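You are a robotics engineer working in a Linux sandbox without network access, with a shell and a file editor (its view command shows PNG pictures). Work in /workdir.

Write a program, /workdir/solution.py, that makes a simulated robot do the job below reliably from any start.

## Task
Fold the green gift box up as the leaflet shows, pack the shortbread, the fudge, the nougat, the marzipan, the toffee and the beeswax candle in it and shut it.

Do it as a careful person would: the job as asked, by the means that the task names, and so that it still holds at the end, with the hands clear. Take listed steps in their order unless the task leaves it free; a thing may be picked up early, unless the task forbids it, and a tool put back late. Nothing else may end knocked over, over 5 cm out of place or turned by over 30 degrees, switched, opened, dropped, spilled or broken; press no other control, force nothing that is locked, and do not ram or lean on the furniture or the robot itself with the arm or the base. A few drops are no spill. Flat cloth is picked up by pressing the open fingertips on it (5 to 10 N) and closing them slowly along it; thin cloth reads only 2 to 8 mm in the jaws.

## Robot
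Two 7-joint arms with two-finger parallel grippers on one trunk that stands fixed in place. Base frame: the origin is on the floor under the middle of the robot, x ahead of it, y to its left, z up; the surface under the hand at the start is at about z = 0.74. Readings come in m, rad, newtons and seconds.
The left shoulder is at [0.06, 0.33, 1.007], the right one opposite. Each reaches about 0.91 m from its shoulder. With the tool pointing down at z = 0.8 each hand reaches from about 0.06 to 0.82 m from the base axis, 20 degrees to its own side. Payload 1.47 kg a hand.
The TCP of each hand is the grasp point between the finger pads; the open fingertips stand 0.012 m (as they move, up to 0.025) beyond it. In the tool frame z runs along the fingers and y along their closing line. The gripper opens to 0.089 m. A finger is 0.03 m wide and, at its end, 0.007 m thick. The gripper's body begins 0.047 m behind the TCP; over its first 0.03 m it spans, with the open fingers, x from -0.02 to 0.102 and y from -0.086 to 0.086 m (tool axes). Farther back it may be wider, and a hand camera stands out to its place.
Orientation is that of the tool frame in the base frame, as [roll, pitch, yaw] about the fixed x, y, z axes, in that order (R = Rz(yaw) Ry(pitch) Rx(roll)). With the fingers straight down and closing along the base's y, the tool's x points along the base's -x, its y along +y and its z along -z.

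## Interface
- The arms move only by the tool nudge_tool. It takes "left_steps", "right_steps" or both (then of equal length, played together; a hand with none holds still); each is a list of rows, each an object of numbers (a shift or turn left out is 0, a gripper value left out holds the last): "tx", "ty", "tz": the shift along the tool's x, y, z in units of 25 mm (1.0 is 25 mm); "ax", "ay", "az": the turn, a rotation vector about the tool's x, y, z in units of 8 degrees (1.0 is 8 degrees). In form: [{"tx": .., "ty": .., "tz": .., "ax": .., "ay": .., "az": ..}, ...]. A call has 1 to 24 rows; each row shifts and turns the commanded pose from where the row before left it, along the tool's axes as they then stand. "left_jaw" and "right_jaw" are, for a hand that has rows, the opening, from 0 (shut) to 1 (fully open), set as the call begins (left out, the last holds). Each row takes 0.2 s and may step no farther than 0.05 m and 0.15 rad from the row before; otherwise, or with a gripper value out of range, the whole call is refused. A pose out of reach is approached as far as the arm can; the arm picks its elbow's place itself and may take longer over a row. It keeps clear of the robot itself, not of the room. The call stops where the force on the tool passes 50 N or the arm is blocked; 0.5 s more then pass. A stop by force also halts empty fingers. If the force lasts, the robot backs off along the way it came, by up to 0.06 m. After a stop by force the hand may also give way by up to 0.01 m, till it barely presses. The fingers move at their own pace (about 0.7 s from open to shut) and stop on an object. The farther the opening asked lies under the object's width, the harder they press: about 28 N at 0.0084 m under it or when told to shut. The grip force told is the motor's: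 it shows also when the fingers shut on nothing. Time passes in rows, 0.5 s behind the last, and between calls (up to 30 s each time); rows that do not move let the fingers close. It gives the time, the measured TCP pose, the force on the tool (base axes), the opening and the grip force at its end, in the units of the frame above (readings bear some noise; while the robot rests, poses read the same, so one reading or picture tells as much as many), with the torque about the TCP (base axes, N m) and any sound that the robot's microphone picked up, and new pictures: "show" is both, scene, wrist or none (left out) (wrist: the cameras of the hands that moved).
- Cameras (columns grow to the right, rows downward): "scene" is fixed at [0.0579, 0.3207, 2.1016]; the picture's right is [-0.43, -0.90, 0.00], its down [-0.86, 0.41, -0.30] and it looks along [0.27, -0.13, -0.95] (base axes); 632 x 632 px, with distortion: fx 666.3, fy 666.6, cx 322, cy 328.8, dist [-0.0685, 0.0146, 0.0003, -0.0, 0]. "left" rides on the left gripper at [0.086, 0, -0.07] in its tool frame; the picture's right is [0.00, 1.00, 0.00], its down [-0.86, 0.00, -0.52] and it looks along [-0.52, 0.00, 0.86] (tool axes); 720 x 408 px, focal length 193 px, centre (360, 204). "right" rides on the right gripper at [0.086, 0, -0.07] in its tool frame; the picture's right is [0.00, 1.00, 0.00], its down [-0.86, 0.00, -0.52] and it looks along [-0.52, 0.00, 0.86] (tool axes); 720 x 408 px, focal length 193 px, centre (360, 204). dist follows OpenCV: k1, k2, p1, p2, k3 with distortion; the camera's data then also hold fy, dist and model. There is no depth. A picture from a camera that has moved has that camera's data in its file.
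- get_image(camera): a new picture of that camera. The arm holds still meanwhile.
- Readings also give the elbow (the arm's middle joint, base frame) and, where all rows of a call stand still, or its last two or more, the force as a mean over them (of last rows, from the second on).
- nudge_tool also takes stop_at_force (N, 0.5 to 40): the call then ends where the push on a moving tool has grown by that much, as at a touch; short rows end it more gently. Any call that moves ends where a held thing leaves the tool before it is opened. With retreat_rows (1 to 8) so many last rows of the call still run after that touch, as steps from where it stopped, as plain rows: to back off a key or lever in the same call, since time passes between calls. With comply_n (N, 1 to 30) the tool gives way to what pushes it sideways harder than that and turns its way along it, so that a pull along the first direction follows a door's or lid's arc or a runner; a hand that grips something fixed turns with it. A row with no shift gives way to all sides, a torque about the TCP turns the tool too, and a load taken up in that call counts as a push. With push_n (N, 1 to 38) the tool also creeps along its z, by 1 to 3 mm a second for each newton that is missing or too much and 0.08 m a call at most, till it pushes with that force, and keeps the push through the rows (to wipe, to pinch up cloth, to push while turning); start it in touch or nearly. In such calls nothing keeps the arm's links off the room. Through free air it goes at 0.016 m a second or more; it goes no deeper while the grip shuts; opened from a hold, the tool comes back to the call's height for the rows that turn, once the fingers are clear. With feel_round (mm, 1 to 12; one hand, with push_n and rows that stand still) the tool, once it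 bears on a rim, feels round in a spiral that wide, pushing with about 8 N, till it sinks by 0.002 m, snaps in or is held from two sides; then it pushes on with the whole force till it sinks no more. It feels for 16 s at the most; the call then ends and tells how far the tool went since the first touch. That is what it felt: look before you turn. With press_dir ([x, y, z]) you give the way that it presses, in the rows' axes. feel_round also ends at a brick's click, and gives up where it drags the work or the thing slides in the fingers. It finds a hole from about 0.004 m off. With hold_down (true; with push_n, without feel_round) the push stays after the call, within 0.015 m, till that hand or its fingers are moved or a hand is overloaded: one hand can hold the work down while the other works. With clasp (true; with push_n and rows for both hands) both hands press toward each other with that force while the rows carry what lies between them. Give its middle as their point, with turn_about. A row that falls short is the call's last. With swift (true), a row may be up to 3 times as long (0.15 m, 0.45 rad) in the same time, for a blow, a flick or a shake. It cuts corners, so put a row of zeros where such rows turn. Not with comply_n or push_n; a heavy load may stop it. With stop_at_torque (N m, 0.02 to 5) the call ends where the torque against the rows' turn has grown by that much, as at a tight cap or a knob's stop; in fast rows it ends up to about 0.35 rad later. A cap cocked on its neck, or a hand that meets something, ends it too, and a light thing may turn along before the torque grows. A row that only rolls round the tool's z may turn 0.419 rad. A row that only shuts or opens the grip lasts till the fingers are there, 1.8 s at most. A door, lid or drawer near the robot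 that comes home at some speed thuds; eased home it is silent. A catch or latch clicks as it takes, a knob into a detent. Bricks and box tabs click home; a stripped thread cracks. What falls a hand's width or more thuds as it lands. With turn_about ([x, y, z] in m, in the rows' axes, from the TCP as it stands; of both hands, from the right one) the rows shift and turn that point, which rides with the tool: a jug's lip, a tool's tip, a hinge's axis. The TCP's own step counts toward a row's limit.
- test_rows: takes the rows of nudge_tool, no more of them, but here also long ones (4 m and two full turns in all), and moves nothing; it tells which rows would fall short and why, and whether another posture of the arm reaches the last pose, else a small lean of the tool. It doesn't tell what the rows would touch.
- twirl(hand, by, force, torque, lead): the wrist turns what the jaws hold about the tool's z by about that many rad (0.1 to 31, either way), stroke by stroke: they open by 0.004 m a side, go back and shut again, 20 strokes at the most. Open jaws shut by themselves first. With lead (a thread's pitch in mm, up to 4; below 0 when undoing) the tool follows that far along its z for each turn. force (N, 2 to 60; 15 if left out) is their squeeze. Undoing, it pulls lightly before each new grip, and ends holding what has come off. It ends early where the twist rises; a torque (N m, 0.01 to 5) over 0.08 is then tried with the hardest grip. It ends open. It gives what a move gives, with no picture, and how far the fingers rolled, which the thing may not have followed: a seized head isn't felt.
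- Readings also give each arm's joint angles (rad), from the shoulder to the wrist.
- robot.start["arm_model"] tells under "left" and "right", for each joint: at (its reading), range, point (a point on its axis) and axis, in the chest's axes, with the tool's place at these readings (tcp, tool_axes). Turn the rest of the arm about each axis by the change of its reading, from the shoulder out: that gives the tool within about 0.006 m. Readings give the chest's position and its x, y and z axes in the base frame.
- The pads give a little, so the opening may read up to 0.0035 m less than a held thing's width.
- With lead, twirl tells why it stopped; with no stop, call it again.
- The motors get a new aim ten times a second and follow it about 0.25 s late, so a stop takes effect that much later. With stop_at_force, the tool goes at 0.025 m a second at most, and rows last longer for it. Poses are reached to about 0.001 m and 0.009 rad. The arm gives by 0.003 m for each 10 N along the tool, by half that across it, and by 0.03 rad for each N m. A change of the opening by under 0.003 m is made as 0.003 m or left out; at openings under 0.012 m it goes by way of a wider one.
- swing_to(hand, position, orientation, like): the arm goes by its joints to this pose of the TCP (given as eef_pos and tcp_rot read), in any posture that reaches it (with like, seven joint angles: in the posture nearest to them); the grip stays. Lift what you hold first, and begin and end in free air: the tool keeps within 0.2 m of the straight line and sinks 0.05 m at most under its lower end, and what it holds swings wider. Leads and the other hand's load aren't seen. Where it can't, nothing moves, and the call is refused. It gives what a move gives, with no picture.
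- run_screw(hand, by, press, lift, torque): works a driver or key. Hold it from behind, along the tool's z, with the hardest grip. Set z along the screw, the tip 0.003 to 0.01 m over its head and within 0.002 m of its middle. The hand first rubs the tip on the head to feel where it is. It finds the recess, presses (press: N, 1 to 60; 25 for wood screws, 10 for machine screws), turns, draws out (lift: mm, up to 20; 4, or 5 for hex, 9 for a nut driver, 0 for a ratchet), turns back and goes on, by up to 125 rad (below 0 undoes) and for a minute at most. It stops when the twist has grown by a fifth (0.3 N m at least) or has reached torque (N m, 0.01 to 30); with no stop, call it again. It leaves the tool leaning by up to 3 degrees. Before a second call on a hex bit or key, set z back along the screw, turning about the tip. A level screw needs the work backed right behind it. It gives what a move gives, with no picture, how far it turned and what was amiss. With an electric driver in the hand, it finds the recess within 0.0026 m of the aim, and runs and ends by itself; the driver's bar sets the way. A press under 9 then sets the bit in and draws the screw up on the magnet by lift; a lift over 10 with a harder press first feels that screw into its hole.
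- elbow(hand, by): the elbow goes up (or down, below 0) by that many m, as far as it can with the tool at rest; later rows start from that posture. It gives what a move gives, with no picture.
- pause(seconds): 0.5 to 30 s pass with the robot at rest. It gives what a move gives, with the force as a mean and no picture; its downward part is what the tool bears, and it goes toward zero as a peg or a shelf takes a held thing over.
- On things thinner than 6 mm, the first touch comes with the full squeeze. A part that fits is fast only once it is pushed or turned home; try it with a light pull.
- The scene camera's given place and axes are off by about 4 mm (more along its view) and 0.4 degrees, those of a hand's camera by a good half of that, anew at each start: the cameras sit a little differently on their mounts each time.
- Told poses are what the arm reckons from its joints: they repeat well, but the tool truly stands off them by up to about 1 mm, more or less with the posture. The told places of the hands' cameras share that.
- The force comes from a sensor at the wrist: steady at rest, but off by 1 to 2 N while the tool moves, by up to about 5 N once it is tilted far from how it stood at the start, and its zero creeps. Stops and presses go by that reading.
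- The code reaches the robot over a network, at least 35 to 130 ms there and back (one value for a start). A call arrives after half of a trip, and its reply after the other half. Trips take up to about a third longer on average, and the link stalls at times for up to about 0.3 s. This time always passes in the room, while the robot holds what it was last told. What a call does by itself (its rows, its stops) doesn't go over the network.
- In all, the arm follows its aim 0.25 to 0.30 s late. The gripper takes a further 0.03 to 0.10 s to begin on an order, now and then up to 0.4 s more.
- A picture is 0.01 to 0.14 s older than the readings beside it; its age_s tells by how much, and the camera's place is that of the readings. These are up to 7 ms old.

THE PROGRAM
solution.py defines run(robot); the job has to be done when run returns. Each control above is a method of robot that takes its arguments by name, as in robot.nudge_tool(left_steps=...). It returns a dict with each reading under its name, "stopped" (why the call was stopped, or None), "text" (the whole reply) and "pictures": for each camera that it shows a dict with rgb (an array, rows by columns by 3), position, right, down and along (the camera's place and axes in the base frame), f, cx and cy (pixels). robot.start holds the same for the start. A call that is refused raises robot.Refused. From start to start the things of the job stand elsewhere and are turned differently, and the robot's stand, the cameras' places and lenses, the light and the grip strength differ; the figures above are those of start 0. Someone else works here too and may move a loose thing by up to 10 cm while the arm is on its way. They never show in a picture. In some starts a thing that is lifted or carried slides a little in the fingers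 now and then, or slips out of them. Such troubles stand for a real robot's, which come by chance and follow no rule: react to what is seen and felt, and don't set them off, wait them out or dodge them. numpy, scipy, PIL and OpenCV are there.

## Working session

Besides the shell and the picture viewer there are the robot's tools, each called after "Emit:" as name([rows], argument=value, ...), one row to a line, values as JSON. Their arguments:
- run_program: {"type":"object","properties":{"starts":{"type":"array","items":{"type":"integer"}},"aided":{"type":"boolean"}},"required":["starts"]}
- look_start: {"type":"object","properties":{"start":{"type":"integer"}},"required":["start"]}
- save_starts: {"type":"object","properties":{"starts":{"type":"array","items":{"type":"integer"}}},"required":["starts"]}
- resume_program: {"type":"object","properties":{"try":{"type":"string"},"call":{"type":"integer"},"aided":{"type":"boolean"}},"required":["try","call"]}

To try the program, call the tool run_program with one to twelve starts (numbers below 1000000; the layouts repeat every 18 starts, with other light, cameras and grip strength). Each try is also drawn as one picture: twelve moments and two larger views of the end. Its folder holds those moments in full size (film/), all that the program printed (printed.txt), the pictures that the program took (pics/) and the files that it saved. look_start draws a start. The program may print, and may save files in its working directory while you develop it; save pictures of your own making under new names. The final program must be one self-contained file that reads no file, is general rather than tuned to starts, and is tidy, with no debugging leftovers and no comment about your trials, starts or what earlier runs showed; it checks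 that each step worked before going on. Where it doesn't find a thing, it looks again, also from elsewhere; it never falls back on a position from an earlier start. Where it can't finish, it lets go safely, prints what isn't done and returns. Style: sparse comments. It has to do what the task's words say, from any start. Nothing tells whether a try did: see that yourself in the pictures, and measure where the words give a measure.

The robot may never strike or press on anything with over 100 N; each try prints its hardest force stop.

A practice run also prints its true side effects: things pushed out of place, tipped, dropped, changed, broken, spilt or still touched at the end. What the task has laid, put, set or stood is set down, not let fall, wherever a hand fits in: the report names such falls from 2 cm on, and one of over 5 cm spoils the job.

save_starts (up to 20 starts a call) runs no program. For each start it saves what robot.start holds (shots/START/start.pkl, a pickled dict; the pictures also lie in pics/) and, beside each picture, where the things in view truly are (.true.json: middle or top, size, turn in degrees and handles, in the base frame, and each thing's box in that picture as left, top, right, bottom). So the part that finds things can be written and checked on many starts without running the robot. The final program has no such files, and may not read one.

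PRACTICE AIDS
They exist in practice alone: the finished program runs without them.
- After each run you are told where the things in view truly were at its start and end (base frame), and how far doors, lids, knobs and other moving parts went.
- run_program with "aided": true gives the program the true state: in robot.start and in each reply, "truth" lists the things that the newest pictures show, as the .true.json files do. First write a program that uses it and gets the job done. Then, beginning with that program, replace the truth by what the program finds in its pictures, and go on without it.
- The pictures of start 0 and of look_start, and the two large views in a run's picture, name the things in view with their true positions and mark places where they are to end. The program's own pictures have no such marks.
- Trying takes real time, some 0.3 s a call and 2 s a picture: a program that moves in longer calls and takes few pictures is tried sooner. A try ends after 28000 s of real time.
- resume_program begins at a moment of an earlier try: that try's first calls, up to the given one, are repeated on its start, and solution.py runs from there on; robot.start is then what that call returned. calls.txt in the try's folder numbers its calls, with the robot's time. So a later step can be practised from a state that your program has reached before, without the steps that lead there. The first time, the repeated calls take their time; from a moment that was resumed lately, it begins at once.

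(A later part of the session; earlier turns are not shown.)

```bash
cd /workdir; ls; wc -l src/*; cat src/a_kin.py; cat src/c_rig.py
```

```text
b.sh
dev
pics
runs
shots
solution.py
src
start0
  154 src/a_kin.py
  345 src/b_eyes.py
  257 src/c_rig.py
  291 src/d_bench.py
  475 src/e_job.py
  101 src/z_dev.py
 1623 total
from collections import namedtuple
from contextlib import suppress
from itertools import product

import cv2
import numpy as np
from scipy.spatial.transform import Rotation as Rot

L, R = 'left', 'right'
OTHER = {L: R, R: L}
D = np.radians
WMAX = 0.0888
GIVE = np.array([0.62, 0.84, 1.3, 1.25, 1.5, 2.3, 0.8]) * 1e-3


def V(*a):
    return np.array(a, float)


def unit(v):
    return v / np.linalg.norm(v)


def rotvec(v):
    return cv2.Rodrigues(np.asarray(v, float))[0]


def logrot(M):
    return Rot.from_matrix(M).as_rotvec()


def rot(axis, deg):
    return rotvec(unit(np.asarray(axis, float)) * D(deg))


def az(deg):
    return V(np.cos(D(deg)), np.sin(D(deg)), 0)


UP = V(0, 0, 1)


def ori(cam, lean=0, to=0):
    """Fingers down, the camera towards azimuth cam, the wrist leaning towards azimuth to."""
    return rot(az(to + 90), lean) @ rot(UP, cam - 180) @ np.diag([-1., 1, -1])


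def split(M):
    """An orientation as the lean's rotation vector and the camera's azimuth."""
    axis = np.cross(UP, -M[:, 2])
    lean = axis / (np.linalg.norm(axis) + 1e-12) * np.arccos(np.clip(-M[2, 2], -1, 1))
    x = rotvec(-lean) @ M[:, 0]
    return lean, np.degrees(np.arctan2(x[1], x[0]))


def tip_ext(w):
    return 0.055 * np.cos(np.arcsin((w / 2 - 0.009) / 0.055)) - 0.0299


TIP = V(0, 0, tip_ext(0))


def segment_gaps(a, b):
    """Gaps between two sets of capsules (start, end, radius)."""
    p, d1, q, d2 = a[0][:, None], (a[1] - a[0])[:, None], b[0][None], (b[1] - b[0])[None]
    r = p - q
    A, E, B = (d1 * d1).sum(-1) + 1e-12, (d2 * d2).sum(-1) + 1e-12, (d1 * d2).sum(-1)
    C, F = (d1 * r).sum(-1), (d2 * r).sum(-1)
    s = np.clip((B * F - C * E) / (A * E - B * B + 1e-15), 0, 1)
    t = np.clip((B * s + F) / E, 0, 1)
    s = np.clip((B * t - C) / A, 0, 1)
    return np.linalg.norm(r + s[..., None] * d1 - t[..., None] * d2, axis=-1) - a[2][:, None] - b[2][None]


class Arm:
    def __init__(self, start, hand):
        m = start['arm_model'][hand]
        C, o = np.array(start['chest axes']).T, np.array(start['chest position'])
        self.side = 1 if hand == R else -1
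        self.q0, self.lim = np.array(m['at']), np.array(m['range'])
        self.pt = np.array(m['point']) @ C.T + o
        self.ax = np.array([unit(C @ a) for a in m['axis']])
        self.K = np.array([np.cross(np.eye(3), a) for a in self.ax])
        self.KK = self.K @ self.K
        self.p0 = C @ np.array(m['tcp']) + o
        self.R0 = Rot.from_matrix(C @ np.array(m['tool_axes']).T).as_matrix()

    def fk(self, q):
        d = (q - self.q0)[:, None, None]
        turn = np.eye(3) + np.sin(d) * self.K + (1 - np.cos(d)) * self.KK
        M, t, P, A = np.eye(3), np.zeros(3), np.empty((7, 3)), np.empty((7, 3))
        for i in range(7):
            P[i], A[i] = M @ self.pt[i] + t, M @ self.ax[i]
            M = M @ turn[i]
            t = P[i] - M @ self.pt[i]
        return M @ self.p0 + t, M @ self.R0, P, A

    def ik(self, pose, q, swivel=None, rounds=30):
        q = np.array(q, float)
        for _ in range(rounds):
            p, M, P, A = self.fk(q)
            e = np.concatenate([pose[0] - p, 0.3 * cv2.Rodrigues(pose[1] @ M.T)[0][:, 0]])
            J = np.vstack([np.cross(A, p - P).T, 0.3 * A.T])
            if swivel is not None:
                J, e = np.vstack([J, 0.3 * np.eye(7)[2]]), np.append(e, 0.3 * (swivel - q[2]))
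            if e @ e < 1e-8:
                return q
            d = J.T @ np.linalg.solve(J @ J.T + 1e-4 * np.eye(len(e)), e)
            q += d * min(1, 0.4 / np.abs(d).max())
        return None

    def slack(self, q):
        """Least angle left to a joint limit or to the stretched elbow."""
        return min((q - self.lim[:, 0]).min(), (self.lim[:, 1] - q).min(), q[3] - 0.62)

    def solve(self, pose, q=None):
        """Joint angles for a pose: with the elbow up, or else as reached from q."""
        d = pose[0] - 0.2 * pose[1][:, 2] - self.pt[1]
        if q is None:
            bearing = np.arctan2(d[1], d[0])
            q = self.ik(pose, [self.side * bearing, 0.3, 0, 1.8, 0, 1.0, self.side * (bearing - D(split(pose[1])[1]))], 0)
        else:
            q = self.ik(pose, q + self.side * np.eye(7)[6] * D(split(self.fk(q)[1])[1] - split(pose[1])[1]))
        if q is not None:
            q[6] = (q[6] + np.pi) % (2 * np.pi) - np.pi
        return q

    def give(self, q, force, torque):
        p, M, P, A = self.fk(q)
        J, z = np.vstack([np.cross(A, p - P).T, A.T]), M[:, 2]
        d = J @ (GIVE * (J.T @ np.r_[force, torque]))
        return d[:3] + 0.00017 * force + 0.00011 * z * (z @ force), d[3:] + 0.029 * torque

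    def capsules(self, q, w):
        p, M, P, A = self.fk(q)
        sh, el, wr, fl, z = P[1], P[3], P[5], P[6], M[:, 2]
        up, fore, s2, s4, s6 = (self.side * A[i] for i in (2, 4, 1, 3, 5))
        C = [(sh - 0.25 * UP, sh, 0.06), (sh, sh + 0.075 * s2, 0.057),
             (sh + 0.07 * s2, sh + 0.07 * s2 + 0.13 * up, 0.055), (sh + 0.14 * up, el, 0.06),
             (el - 0.07 * s4, el + 0.01 * s4, 0.055), (el - 0.07 * s4, wr - 0.24 * fore - 0.05 * s4, 0.052),
             (wr - 0.3 * fore, wr - 0.15 * fore, 0.048), (wr - 0.15 * fore, wr - 0.08 * fore - 0.05 * s6, 0.04),
             (wr - 0.08 * fore - 0.05 * s6, wr - 0.055 * s6, 0.037), (wr - 0.055 * s6, wr + 0.005 * s6, 0.045),
             (wr, fl - 0.097 * z, 0.046), (fl - 0.105 * z, fl - 0.01 * z, 0.043)]
        e = tip_ext(w)
        T = [((0.035, 0, -0.125), (0.09, 0, -0.075), 0.011), ((0.09, 0, -0.072), (0.09, 0, -0.072), 0.021),
             ((-0.033, 0, -0.115), (-0.033, 0, -0.09), 0.024)]
        for s in (-1, 1):
            knuckle = (0, s * (0.042 + 0.37 * w), -0.047 - 0.1 * w)
            T += [((0, s * 0.018, -0.125), (0, s * 0.028, -0.077), 0.034), ((0, s * 0.035, -0.075), knuckle, 0.013),
                  (knuckle, (0, s * (w / 2 + 0.008), e - 0.045), 0.013)]
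            T += [((x, s * (w / 2 + 0.005), e - 0.045), (x, s * (w / 2 + 0.003), e - 0.006), 0.006) for x in (-0.009, 0.009)]
        a, b, r = (np.array(x) for x in zip(*C))
        ta, tb, tr = (np.array(x) for x in zip(*T))
        return np.vstack([a, p + ta @ M.T]), np.vstack([b, p + tb @ M.T]), np.r_[r, tr]


class Failed(Exception):
    """The job cannot be finished."""


class Stopped(Failed):
    """A step was broken off and may be tried again."""


def lowest(M, w=0):
    """The fingertip corner (tool frame) that lies lowest with the tool turned by M."""
    return V(-0.015 * np.clip(M[2, 0] * 20, -1, 1), -(w / 2 + 0.007) * np.clip(M[2, 1] * 20, -1, 1), tip_ext(w))


def raised(pose, dz):
    return pose[0] + dz * UP, pose[1]


def beside_gripper(pose, w, P):
    """How far points lie outside the gripper and its camera."""
    q = (P - pose[0]) @ pose[1]
    behind = tip_ext(w) - q[:, 2]
    thick = np.interp(behind, (0.03, 0.045, 0.075, 0.1), (0.015, 0.02, 0.02, 0.036))
    wide = w / 2 + np.interp(behind, (0, 0.03, 0.045, 0.07), (0.007, 0.01, 0.021, 0.055 - 0.13 * w))
    camera = np.linalg.norm(q - (0.09, 0, -0.072), axis=1) - 0.023
    return np.minimum(camera, np.max([np.abs(q[:, 0]) - thick, np.abs(q[:, 1]) - wide, -behind], 0))


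class Hands:
    """Moves both arms through poses (position, rotation matrix) and finds free ways for them."""

    def __init__(self, robot):
        self.robot, self.last = robot, robot.start
        self.arm = {h: Arm(robot.start, h) for h in (L, R)}
        self.cmd = {h: self.pose(h) for h in (L, R)}
        self.jaw = {h: self.width(h) for h in (L, R)}
        self.zero = {h: np.zeros(6) for h in (L, R)}
        self.fence = self.slopes = self.obstacles = self.yielding = self.carrying = None

    def pose(self, h):
        return np.array(self.last[h + '_eef_pos']), Rot.from_euler('xyz', self.last[h + '_tcp_rot']).as_matrix()

    def joints(self, h):
        return np.array(self.last[h + '_joint angles'])

    def width(self, h):
        return self.last[h + '_gripper_width']

    def wrench(self, h):
        return np.r_[self.last[h + '_ft_force'], self.last[h + '_torque']] - self.zero[h]

    def tare(self, h):
        self.zero[h] = self.zero[h] + self.wrench(h)

    def call(self, control, **args):
        self.last = getattr(self.robot, control)(**args)
        trace(self, control, args)  # DEV
        return self.last

    def wait(self, seconds):
        self.call('pause', seconds=seconds)

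    def sync(self, h):
        """Work the commanded pose out from the measured one and the load."""
        p, M = self.pose(h)
        w = self.wrench(h)
        d, r = self.arm[h].give(self.joints(h), w[:3], w[3:])
        self.cmd[h] = p - d, rotvec(-r) @ M

    def loaded(self, h, pose, force, point):
        """The command that holds the tool at pose while force acts on that point of it."""
        q = self.arm[h].ik(pose, self.joints(h))
        d, r = self.arm[h].give(self.joints(h) if q is None else q, force, np.cross(pose[1] @ point, force))
        return pose[0] - d, rotvec(-r) @ pose[1]

    def move(self, paths, step=0.04, jaw=None, **mode):
        """Lead the hands through lists of poses. Tells whether a touch that was felt for, or a lost load, ended the move."""
        seq, jaw = {h: [self.cmd[h]] for h in paths}, jaw or {}
        for i in range(max(map(len, paths.values()))):
            legs = {h: (seq[h][-1], P[min(i, len(P) - 1)]) for h, P in paths.items()}
            turns = {h: logrot(a[1].T @ b[1]) for h, (a, b) in legs.items()}
            n = int(np.ceil(max(max(np.linalg.norm(b[0] - a[0]) / step, np.linalg.norm(turns[h]) / 0.148, 1e-3)
                                for h, (a, b) in legs.items()) - 1e-6))
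            for h, (a, b) in legs.items():
                seq[h] += [(a[0] + (b[0] - a[0]) * k / n, a[1] @ rotvec(turns[h] * k / n)) for k in range(1, n + 1)]
        for h, S in seq.items():
            Q, state, total = self.follow(h, S, self.joints(h))[0], self.state(), len(S) - 1
            if Q and self.gap(h, Q, jaw.get(h, self.jaw[h]), state) < min(0, self.gap(h, Q[:1], self.jaw[h], state) - 0.002):
                raise Failed('the arms would meet')
        for first in range(0, total, 24):
            end, args = min(total, first + 24), dict(mode)
            for h, S in seq.items():
                rows = [np.r_[a[1].T @ (b[0] - a[0]) / 0.025, logrot(a[1].T @ b[1]) / D(8)]
                        for a, b in zip(S[first:end], S[first + 1:end + 1])]
                args[h + '_steps'] = [dict(zip(('tx', 'ty', 'tz', 'ax', 'ay', 'az'), map(float, r))) for r in rows]
                if h in jaw:
                    self.jaw[h] = jaw[h]
                    args[h + '_jaw'] = float(np.clip(jaw[h] / WMAX, 0, 1))
                self.cmd[h] = S[end]
            stopped, meant = self.call('nudge_tool', **args)['stopped'], dict(self.cmd)
            stopped = stopped or 'out of reach' * ('out of reach' in self.last['text'])
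            for h in (L, R):
                if stopped or ('push_n' in mode and h in seq):
                    self.sync(h)
            if 'left the tool' in stopped and not self.carrying:
                # Card that lay between the fingers counts as a held thing.
                here = np.argmin([sum(np.linalg.norm(S[k][0] - self.cmd[h][0]) for h, S in seq.items()) for k in range(first, end)])
                return self.move({h: seq[h][first + here + 1:] if h in seq else [meant[h]] for h in (L, R)}, min(1.1 * step, 0.049), jaw)
            if 'left the tool' in stopped or (stopped and 'stop_at_force' in mode):
                return True
            if stopped:
                raise Stopped(stopped)
        return False

    def grip(self, h, w):
        self.move({h: [self.cmd[h]] * 3}, jaw={h: w})

    def shifted(self, h, d):
        return self.cmd[h][0] + d, self.cmd[h][1]

    def swing(self, h, pose):
        try:
            self.call('swing_to', hand=h, position=pose[0].tolist(), like=self.arm[h].solve(pose).tolist(),
                      orientation=Rot.from_matrix(pose[1]).as_euler('xyz').tolist())
        except self.robot.Refused:
            return False
        self.cmd[h] = self.pose(h) if self.last['stopped'] else pose
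        return not self.last['stopped']

    def straighten(self, h):
        """Bring an elbow that has drifted back up, if there is room for that."""
        q, goal, w = self.joints(h), self.arm[h].solve(self.cmd[h]), self.jaw[h]
        if not -0.3 < q[2] < 1 and goal is not None and self.arm[h].slack(goal) > 0.1:
            Q = np.linspace(q, goal, 9)
            body = self.body(h, Q, w)
            if self.room(body, fingers=True) > 1 and self.gap(h, Q, w, self.state()) > 0.02 and body[1][:, 2].min() > TABLE + 0.07:
                note('straighten', h, q.round(2))  # DEV
                self.swing(h, self.cmd[h])

    def state(self):
        return {h: (self.joints(h), self.cmd[h], self.jaw[h]) for h in (L, R)}

    def follow(self, h, poses, q):
        """The joint angles along a list of poses, and how safely the arm gets through them (1: well)."""
        arm, Q = self.arm[h], []
        for pose in poses:
            q = arm.ik(pose, q)
            if q is None:
                return None, -9
            Q.append(q)
        return Q, min(min(arm.slack(q) / 0.12, (abs(q[5]) - 0.05) / 0.2) for q in Q)

    def body(self, h, Q, w):
        return tuple(np.concatenate(x) for x in zip(*(self.arm[h].capsules(q, w) for q in Q)))

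    def gap(self, h, Q, w, state):
        q, _, wide = state[OTHER[h]]
        return segment_gaps(self.body(h, Q, w), self.body(OTHER[h], [q], wide)).min()

    def room(self, body, fingers=False, folding=False):
        """How clear (1: well) an arm stays of the leaning stands behind the fence, and of the work that it isn't folding."""
        P, r = np.vstack([body[0], body[1], (body[0] + body[1]) / 2]), np.tile(body[2], 3)
        high, slope = P[:, 2] - TABLE, np.interp(P[:, 1] - r, self.fence[:, 1], self.slopes)
        before = (self.back(P[:, 1]) + slope * np.minimum(high, STAND) - P[:, 0]) / np.hypot(1, slope)
        before = np.where(high > STAND, np.hypot(np.maximum(before, 0), high - STAND), before)
        low = ((body[2] > 0.02) | fingers) & (np.minimum(body[0], body[1])[:, 2] - body[2] < self.obstacles[0][:, 2].max() + 0.03)
        work = (segment_gaps([x[low] for x in body], self.obstacles) + folding * self.yielding).min(initial=1)
        return min((before - r).min() + 0.002, work) / 0.008

    def back(self, y):
        return np.interp(y, self.fence[:, 1], self.fence[:, 0])

    def glance(self, h, poses, w, **how):
        """A quick rating of some poses by themselves, and the room that the arm takes up in them."""
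        q = self.arm[h].solve(poses[0], self.joints(h))
        Q, score = (None, -9) if q is None else self.follow(h, poses, q)
        if score <= 0:
            return score, None
        body = self.body(h, Q, w)
        return min(score, self.room(body, **how), 1), body

    def rate(self, h, poses, w, state, beat=0, **how):
        """How safe a path is (1: well clear of everything), and the state after it."""
        Q, score = self.follow(h, poses, state[h][0])
        if score <= beat:
            return score, None
        score = min(score, 1, self.gap(h, Q, w, state) / 0.022, self.room(self.body(h, Q, w), **how))
        return score, {**state, h: (Q[-1], poses[-1], w)}

    def legs(self, start, goal, floor):
        """The straight ways between two poses, turning either way round, with the fingertips above floor."""
        (la, ca), (lb, cb) = split(start[1]), split(goal[1])
        a, b = (np.maximum(p + M @ TIP, V(-9, -9, TABLE + floor)) for p, M in (start, goal))
        short = (cb - ca + 180) % 360 - 180
        for turn in (short, short - np.copysign(360, short)):
            n = int(np.ceil(max(np.linalg.norm(b - a) / 0.04, np.hypot(D(turn), np.linalg.norm(lb - la)) / 0.142, 1)))
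            turns = [(t, rotvec(la + t * (lb - la)) @ ori(ca + t * turn)) for t in np.linspace(0, 1, n + 1)]
            yield [(a + t * (b - a) - M @ TIP, M) for t, M in turns]

    def park(self, h):
        return V(0.36, 0.53 if h == L else -0.25, 0.95), ori(70 if h == L else -40)

    def route(self, h, goal, w, state):
        """The best free way to a pose: its score, its poses and the state after it."""
        start = state[h][1]
        mid = (start[0] + goal[0]) / 2
        away = V(-0.04, 0.08 if h == L else -0.08, 0.03)
        vias = [(mid + d, M) for d in (away, 2 * away, V(0.06, away[1], 0.06)) for M in (goal[1], start[1])]
        best, clear = (0, None, None), max(0.085, self.obstacles[0][:, 2].max() - TABLE + 0.025)
        for via, floor in product([None] + vias + [self.park(h)], (0.072, clear) if self.carrying else (clear, 0.075)):
            if via is None:
                ways = self.legs(start, goal, floor)
            else:
                ways = (a + b for a in self.legs(start, via, floor) for b in self.legs(via, goal, floor))
            for way in ways:
                score, after = self.rate(h, way + [goal], w, state, best[0], fingers=floor < clear)
                if score > best[0] + 0.05:
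                    best = score, way + [goal], after
                if best[0] >= 0.7:
                    return best
        return best

    def plan(self, goals, lifting=None, stay=None):
        """Free ways for a list of (hand, pose, jaw), in either order. Unless it is to stay, a hand may first make way."""
        other = OTHER[goals[0][0]]
        orders = [goals, goals[::-1]][:len(goals)] + [[(other, self.park(other), self.jaw[other])] + goals] * (other != stay)
        best, now = (0, None, None), self.state()
        if lifting:
            pose = raised(self.pose(lifting), 0.06)
            now[lifting] = self.arm[lifting].ik(pose, now[lifting][0]), pose, 0
        for order in orders:
            state, total, moves = now, 1, []
            for h, goal, w in order:
                score, way, state = self.route(h, goal, w, state)
                total = min(total, score)
                moves.append((h, way, w))
                if total <= best[0]:
                    break
            if total > best[0] + 0.05:
                best = total, moves, state
            if best[0] >= 0.7:
                break
        return best

    def travel(self, moves):
        """Go along planned ways. Returns False if a carried thing was lost."""
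        for h, way, w in moves:
            if self.move({h: way + way[-1:]}, step=0.045, jaw={h: w}):
                return False
            (p, M), goal = self.pose(h), way[-1]
            if np.linalg.norm(p - goal[0]) > 0.002 or np.linalg.norm(logrot(M @ goal[1].T)) > 0.015:
                note('resync', np.round((p - goal[0]) * 1000, 1), np.round(logrot(M @ goal[1].T), 3))  # DEV
                self.cmd[h] = p, M
                self.move({h: [goal] * 2})
            self.tare(h)
        return True
```

```bash
cd /workdir; cat src/d_bench.py
```

```text
Way = namedtuple('Way', 'hand jaw keys detail cost')


class Bench:
    """Keeps track of the box and the things, and brings the hands to their work."""

    def __init__(self, robot):
        self.robot, self.g, self.eyes = robot, Hands(robot), Eyes(robot.start)
        self.box, self.things, self.held, self.last_seen = self.eyes.box, {}, None, None
        self.doing, self.creases = 'finding the box', ['near side']
        self.mooring, self.moored = None, None

    @property
    def centre(self):
        return V(*self.box.state[:2], TABLE)

    @property
    def axes(self):
        return rot(UP, self.box.state[2])

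    def P(self, p, M, point=TIP):
        """The TCP pose that puts a point of the tool at p; p and M are in the box's frame."""
        M = self.axes @ M
        return self.centre + self.axes @ np.asarray(p, float) - M @ point, M

    def local(self, p):
        return (p - self.centre) @ self.axes

    def at(self, h, point=TIP):
        p, M = self.g.pose(h)
        return self.local(p + M @ point)

    def force(self, h):
        return self.g.wrench(h)[:3] @ self.axes

    def pictures(self, hands=(L, R)):
        return [view for h in hands for view in self.eyes.views(self.robot.get_image(camera=h))]

    def take_stock(self):
        """Tell the planner what stands on the table."""
        rim, things = self.box.outline(), [t.middle for t in self.things.values()]
        high = np.r_[0, np.flatnonzero(rim[:, 2] > TABLE + 0.01)[::2]]
        points = np.vstack([rim[high]] + things)
        self.g.obstacles = points, points, np.repeat((0.002, 0.028), (len(high), len(things)))
        self.g.yielding = np.r_[self.box.hangs_on(self.creases[0])[high], np.zeros(len(things))]
        for h in (L, R):
            self.g.straighten(h)

    def go(self, ways, stay=None):
        """Choose the best of some ways to do a thing and take the hand to its first pose."""
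        g, best = self.g, (-9, None, None, 0)
        self.take_stock()
        hopes = [(g.glance(way.hand, way.keys, way.jaw)[0], way) for way in ways]
        for hope, way in sorted(((s - way.cost, way) for s, way in hopes if s > 0.1), key=lambda x: -x[0])[:25]:
            if hope < best[0] + 0.1:
                break
            score, moves, state = g.plan([(way.hand, way.keys[0], way.jaw)], stay=stay)
            if score > 0:
                score = min(score, g.rate(way.hand, way.keys, way.jaw, state)[0])
            if score > 0.1 and score - way.cost > best[0]:
                best = score - way.cost, way, moves, score
        if best[1] is None:
            raise Failed('there is no free way for a hand')
        note(f'arrange {best[1].hand} score {best[3]:.2f} cost {best[1].cost:.2f} 0 moves {len(best[2])} {np.round(split(self.axes.T @ best[1].keys[0][1])[1])}')  # DEV
        return best[1] if g.travel(best[2]) else None

    def look_down(self, h, place, height, turn=0):
        """Take a hand to where its camera overlooks a place."""
        cams = [(90 if h == L else 270) + turn + t for t in (0, 30, -30, 60, -60)]
        shifts = [V(x, y, 0) for x in (0, 0.06, -0.06, -0.12) for y in (0, 0.08, -0.08)]
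        self.go([Way(h, WMAX, [(V(*place[:2], TABLE + height) + 0.04 * az(cam) + d, ori(cam))], None, 0.04 * i + 3 * np.linalg.norm(d))
                 for i, cam in enumerate(cams) for d in shifts])

    def survey(self):
        """Find the blank, learn how the hand cameras sit, and map the table around it."""
        g, eyes, box = self.g, self.eyes, self.box
        first, waiting = eyes.views(self.robot.start), [L, R]
        g.move({h: [(np.maximum(p, V(-9, -9, 1.07)), M)] for h, (p, M) in g.cmd.items()})
        for h, y in ((L, 0.32), (R, -0.22), (L, 0.36), (R, -0.26)):
            if h in waiting and g.swing(h, (V(0.46, y, 1.07), ori(90 if h == L else 285))):
                waiting.remove(h)
        if waiting:
            raise Failed('the arms cannot take up their posture')
        views = self.pictures()
        box.state[:3] = 0.47, 0.17, 0
        box.state = eyes.fit(eyes.search(views + first, 0.27, 60), views, box.spread(0))
        self.find_things(THINGS, views[1:])
        g.fence = eyes.back_line(views + first, self.things)
        # The leaflet behind the blank leans well back; what stands beside it may be nearly upright.
        g.slopes = np.interp(g.fence[:, 1] - (self.centre + self.axes @ V(0, 0.066, 0))[1], (-0.13, -0.11), (0.14, 0.5))
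        for _ in range(3):
            views = []
            for turn, height in ((45, 0.2), (-35, 0.16)):
                self.look_down(L, self.centre + self.axes @ V(0, 0.13, 0), height, turn)
                self.look_down(R, self.centre + self.axes @ V(0, -0.09, 0), height, -turn)
                views += self.pictures()
                self.find_things(THINGS.keys() - self.things.keys(), views[-1:])
            box.state = eyes.fit(eyes.search(views[2:], 0.15, 30), views, box.spread(0), calibrate=True)
            self.last_seen = box.state.copy()
            self.seen('survey', views)  # DEV
            if all(eyes.fits(box.state, [view]) for view in views):
                return
        raise Failed('the flat box is not found')

    def find_things(self, names, views):
        for name in names:
            thing = self.eyes.find(name, views, self.centre - V(0, 0.24, 0), 0.36)
            self.spotted(name, views, thing)  # DEV
            if thing.score > 0.6:
                self.things[name] = thing

    def update(self, state):
        """Take the box to be in a new state; what is packed goes with it."""
        turn, inside = state[2] - self.box.state[2], {name: self.local(t.middle) for name, t in self.things.items() if self.packed(name)}
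        self.box.state = state
        for name, p in inside.items():
            self.things[name] = self.things[name]._replace(middle=self.centre + self.axes @ p, yaw=self.things[name].yaw + turn)

    def see(self, *folded):
        """Look where the box is and how its creases stand; those named may be at any angle. Tells whether it has moved."""
        eyes, box = self.eyes, self.box
        for turn in (0, 40, -40, 80):
            views = self.pictures()
            state = eyes.track(box.state, views, folded)
            if not eyes.fits(state, views, 3.5):
                guesses = eyes.search(views, 0.14, 35), self.last_seen, np.r_[state[:3], self.last_seen[3:]]
                state = max([state] + [eyes.track(guess, views, folded) for guess in guesses], key=lambda s: eyes.score(s, views) + 8 * (s is state))
            self.seen(folded, views, state)  # DEV
            if eyes.fits(state, views):
                moved = (np.abs(state - box.state)[:3] > (0.012, 0.012, 4)).any()
                self.update(state)
                self.last_seen = state.copy()
                if moved:
                    self.let_go()
                return moved
            self.let_go()
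            for h, v in ((L, 0.13), (R, -0.1)):
                if h != self.g.carrying:
                    self.look_down(h, self.centre + V(0, v, 0), 0.24, turn)
        raise Failed('the box is not recognised')

    def stance(self, spot, M):
        pose = self.P(spot, M, lowest(M))
        return [raised(pose, 0.06), pose]

    def stances(self, spots):
        turns = ((0, 0), (0, -35), (0, 35), (60, -35), (-60, 35), (60, 0), (-60, 0), (90, -70), (-90, 70))
        return {h: [((*spot, CARD), ori(to + cam, lean, to + off)) for lean in (25, 33) for cam, off in turns for spot in spots[h]]
                for h, to in ((L, 90), (R, 270)) if h in spots}

    def pair(self, ways, stances):
        """The best pair of a way to work and a stance for the other hand, with the moves that lead there."""
        g, rated, pairs = self.g, {}, []
        self.take_stock()
        for h in {OTHER[way.hand] for way in ways}:
            options = [(s, 0.15 + 0.002 * i) for i, s in enumerate(stances[h])]
            if self.held and self.held[0] == h and any(self.held[1] == s[0] for s in stances[h]):
                options.append((self.held[1:], 0))
            rated[h] = [(s, cost) + g.glance(h, self.stance(*s)[1:], 0) for s, cost in options]
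        for way in ways:
            score, body = g.glance(way.hand, way.keys, way.jaw, folding=True)
            mine = [(min(score, steady, segment_gaps(body, other).min() / 0.025), cost, s)
                    for s, cost, steady, other in rated[OTHER[way.hand]] if min(score, steady) > 0.1]
            pairs += sorted(((hope - cost - way.cost, cost, way, s) for hope, cost, s in mine if hope > 0), key=lambda x: -x[0])[:5]
        best = -9, None
        for hope, cost, way, s in sorted(pairs, key=lambda x: -x[0])[:30]:
            if hope < best[0] + 0.1:
                break
            holder, stance = OTHER[way.hand], self.stance(*s)
            work = [(holder, stance, 0)] * (cost > 0) + [(way.hand, way.keys, way.jaw)]
            score, moves, state = g.plan([(h, poses[0], w) for h, poses, w in work],
                                         self.held[0] if cost and self.held else None, None if cost else holder)
            for h, poses, w in work:
                if score > 0:
                    more, state = g.rate(h, poses, w, state, folding=h != holder)
                    score = min(score, more)
            if score > 0.15 and score - cost - way.cost > best[0]:
                best = score - cost - way.cost, way, s, cost > 0, moves
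                kept = score, cost  # DEV
        if best[1] is None:
            raise Failed('the arms cannot reach this fold')
        note(f'arrange {best[1].hand} score {kept[0]:.2f} cost {best[1].cost:.2f} {kept[1]:.2f} moves {len(best[4])} hold {best[2][0]} {np.round(split(best[2][1])[1])} {np.round(np.degrees(split(best[2][1])[0]))}')  # DEV
        return best[1:]

    def arrange(self, ways, stances, force=33):
        """Take one hand to its work and hold the box down with the other."""
        way, stance, anew, moves = self.pair(ways, stances)
        if anew:
            self.let_go()
        self.g.travel(moves)
        self.confirm()
        self.hold(OTHER[way.hand], *stance, force)
        if anew:
            self.confirm()
        return way

    def confirm(self):
        if self.see():
            raise Stopped('the box has moved')

    def hold(self, h, spot, M, force):
        g, pose = self.g, self.stance(spot, M)[1]
        # An arm that gives by much more than this counts as blocked.
        force = min(force, 0.033 / np.linalg.norm(g.loaded(h, pose, UP, lowest(M))[0] - pose[0]))
        if not self.held:
            g.move({h: [raised(pose, 0.04), raised(pose, 0.006)]})
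            g.tare(h)
            g.move({h: [pose, g.loaded(h, pose, force * UP, lowest(M))]}, step=0.005)
        self.held = h, spot, M
        for _ in range(3):
            self.rep(h, 'hold', lowest(M))  # DEV
            lack = force - g.wrench(h)[2]
            if abs(lack) < 4:
                return
            g.move({h: [g.loaded(h, g.cmd[h], lack * UP, lowest(M))]}, step=0.005)
        raise Stopped('the box cannot be held down')

    def let_go(self):
        if self.held:
            h, self.held = self.held[0], None
            pose = self.g.pose(h)
            self.g.move({h: [pose, raised(pose, 0.004), raised(pose, 0.06)]})

    def holds(self, h, force=2.5):
        return self.g.last[h + '_finger_force'] > force and self.g.width(h) > 0.012

    def back_off(self):
        """Set down what is carried, open the fingers and lift both hands off the work."""
        g, h = self.g, self.g.carrying
        if h and self.holds(h):
            g.move({h: [g.shifted(h, (0.007 - self.at(h)[2]) * UP)]}, step=0.01, stop_at_force=5)
        g.carrying = self.held = None
        for h in (R, L):
            pose, w = g.pose(h), g.width(h)
            g.move({h: [pose] * 3 + [raised(pose, np.clip(0.13 - self.at(h)[2], 0.03, 0.1))]}, step=0.015, jaw={h: min(WMAX, w + 0.015 * (w > 0.002))})

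    def berth(self, wish):
        """The place (x, y, yaw) nearest to wish that the box can be slid to with room to work around it."""
        start, rim = self.box.state[:3], self.local(self.box.outline()[::2])

        def gaps(place):
            P = rim @ rot(UP, place[2]).T + V(*place[:2], TABLE)
            things = [t.beside(P).min() for name, t in self.things.items() if not self.packed(name)]
            return V(min(things, default=1), (self.g.back(P[:, 1]) - P[:, 0]).min())

        def cost(place):
            lack = np.maximum(0, (0.024, 0.05) - gaps(place)) / 0.012
            return (((place - wish) / (0.1, 0.1, 15)) ** 2).sum() + lack @ lack + np.abs(place - start) @ (4, 4, 0.02)

        depth, least = max(0.262, self.g.back(start[1]) - start[0]), np.minimum(gaps(start) - 0.001, 0.006)
        places = [start + (x, y, yaw) for x in np.linspace(-0.08, 0.08, 17) for y in np.linspace(-0.135, 0.06, 14) for yaw in range(-24, 25, 4)]
        for place in sorted((p for p in places if self.g.back(start[1]) - p[0] <= depth + 1e-6), key=cost):
            if all((gaps(start + t * (place - start)) >= least).all() for t in (0.2, 0.4, 0.6, 0.8, 1)):
                return place

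    def packed(self, name):
        return name in self.things and (np.abs(self.local(self.things[name].middle)[:2]) < (0.08, 0.055)).all()

    def moor(self):
        """Bring the box to a good place to work at, unless it still lies where it was last brought to."""
        if self.mooring and (self.moored is None or (np.abs(self.box.state[:3] - self.moored) > (0.03, 0.04, 10)).any()):
            self.slide(*self.mooring)
            self.moored = self.box.state[:3].copy()

    def slide(self, p, along, wish):
        """Pinch an upright wall at p and slide the box over the table towards the place wished for."""
        g, shift = self.g, self.berth(wish) - self.box.state[:3]
        note('berth', self.box.state[:3], shift)  # DEV
        if (np.abs(shift) < (0.008, 0.02, 5)).all():
            return

        def poses(M, part):
            turns = [(t * V(*shift[:2], 0), rot(UP, t * shift[2])) for t in np.linspace(0, part, 5)]
            return [self.P(d @ self.axes + turn @ p, turn @ M) for d, turn in turns]

        self.let_go()
        turns = [(ori(cam, lean, to), lean / 100) for cam in (along, along + 180) for lean, to in ((0, 0), (12, along), (12, along + 180))]
        way = self.go([Way(h, 0.04, [raised(poses(M, part)[0], 0.045)] + poses(M, part), (M, part), cost + 0.8 * (1 - part) + 0.1 * (h == L))
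                       for h in (L, R) for M, cost in turns for part in (1, 0.5)])
        self.confirm()
        h, path = way.hand, poses(*way.detail)
        g.move({h: [raised(path[0], 0.035), path[0]]}, step=0.02)
        g.grip(h, 0)
        self.rep(h, 'pinch')  # DEV
        g.move({h: path[1:]}, step=0.012)
        g.grip(h, 0.04)
        g.move({h: [raised(path[-1], 0.06)]})
        self.update(np.r_[self.box.state[:3] + way.detail[1] * shift, self.box.state[3:]])
        self.confirm()
```

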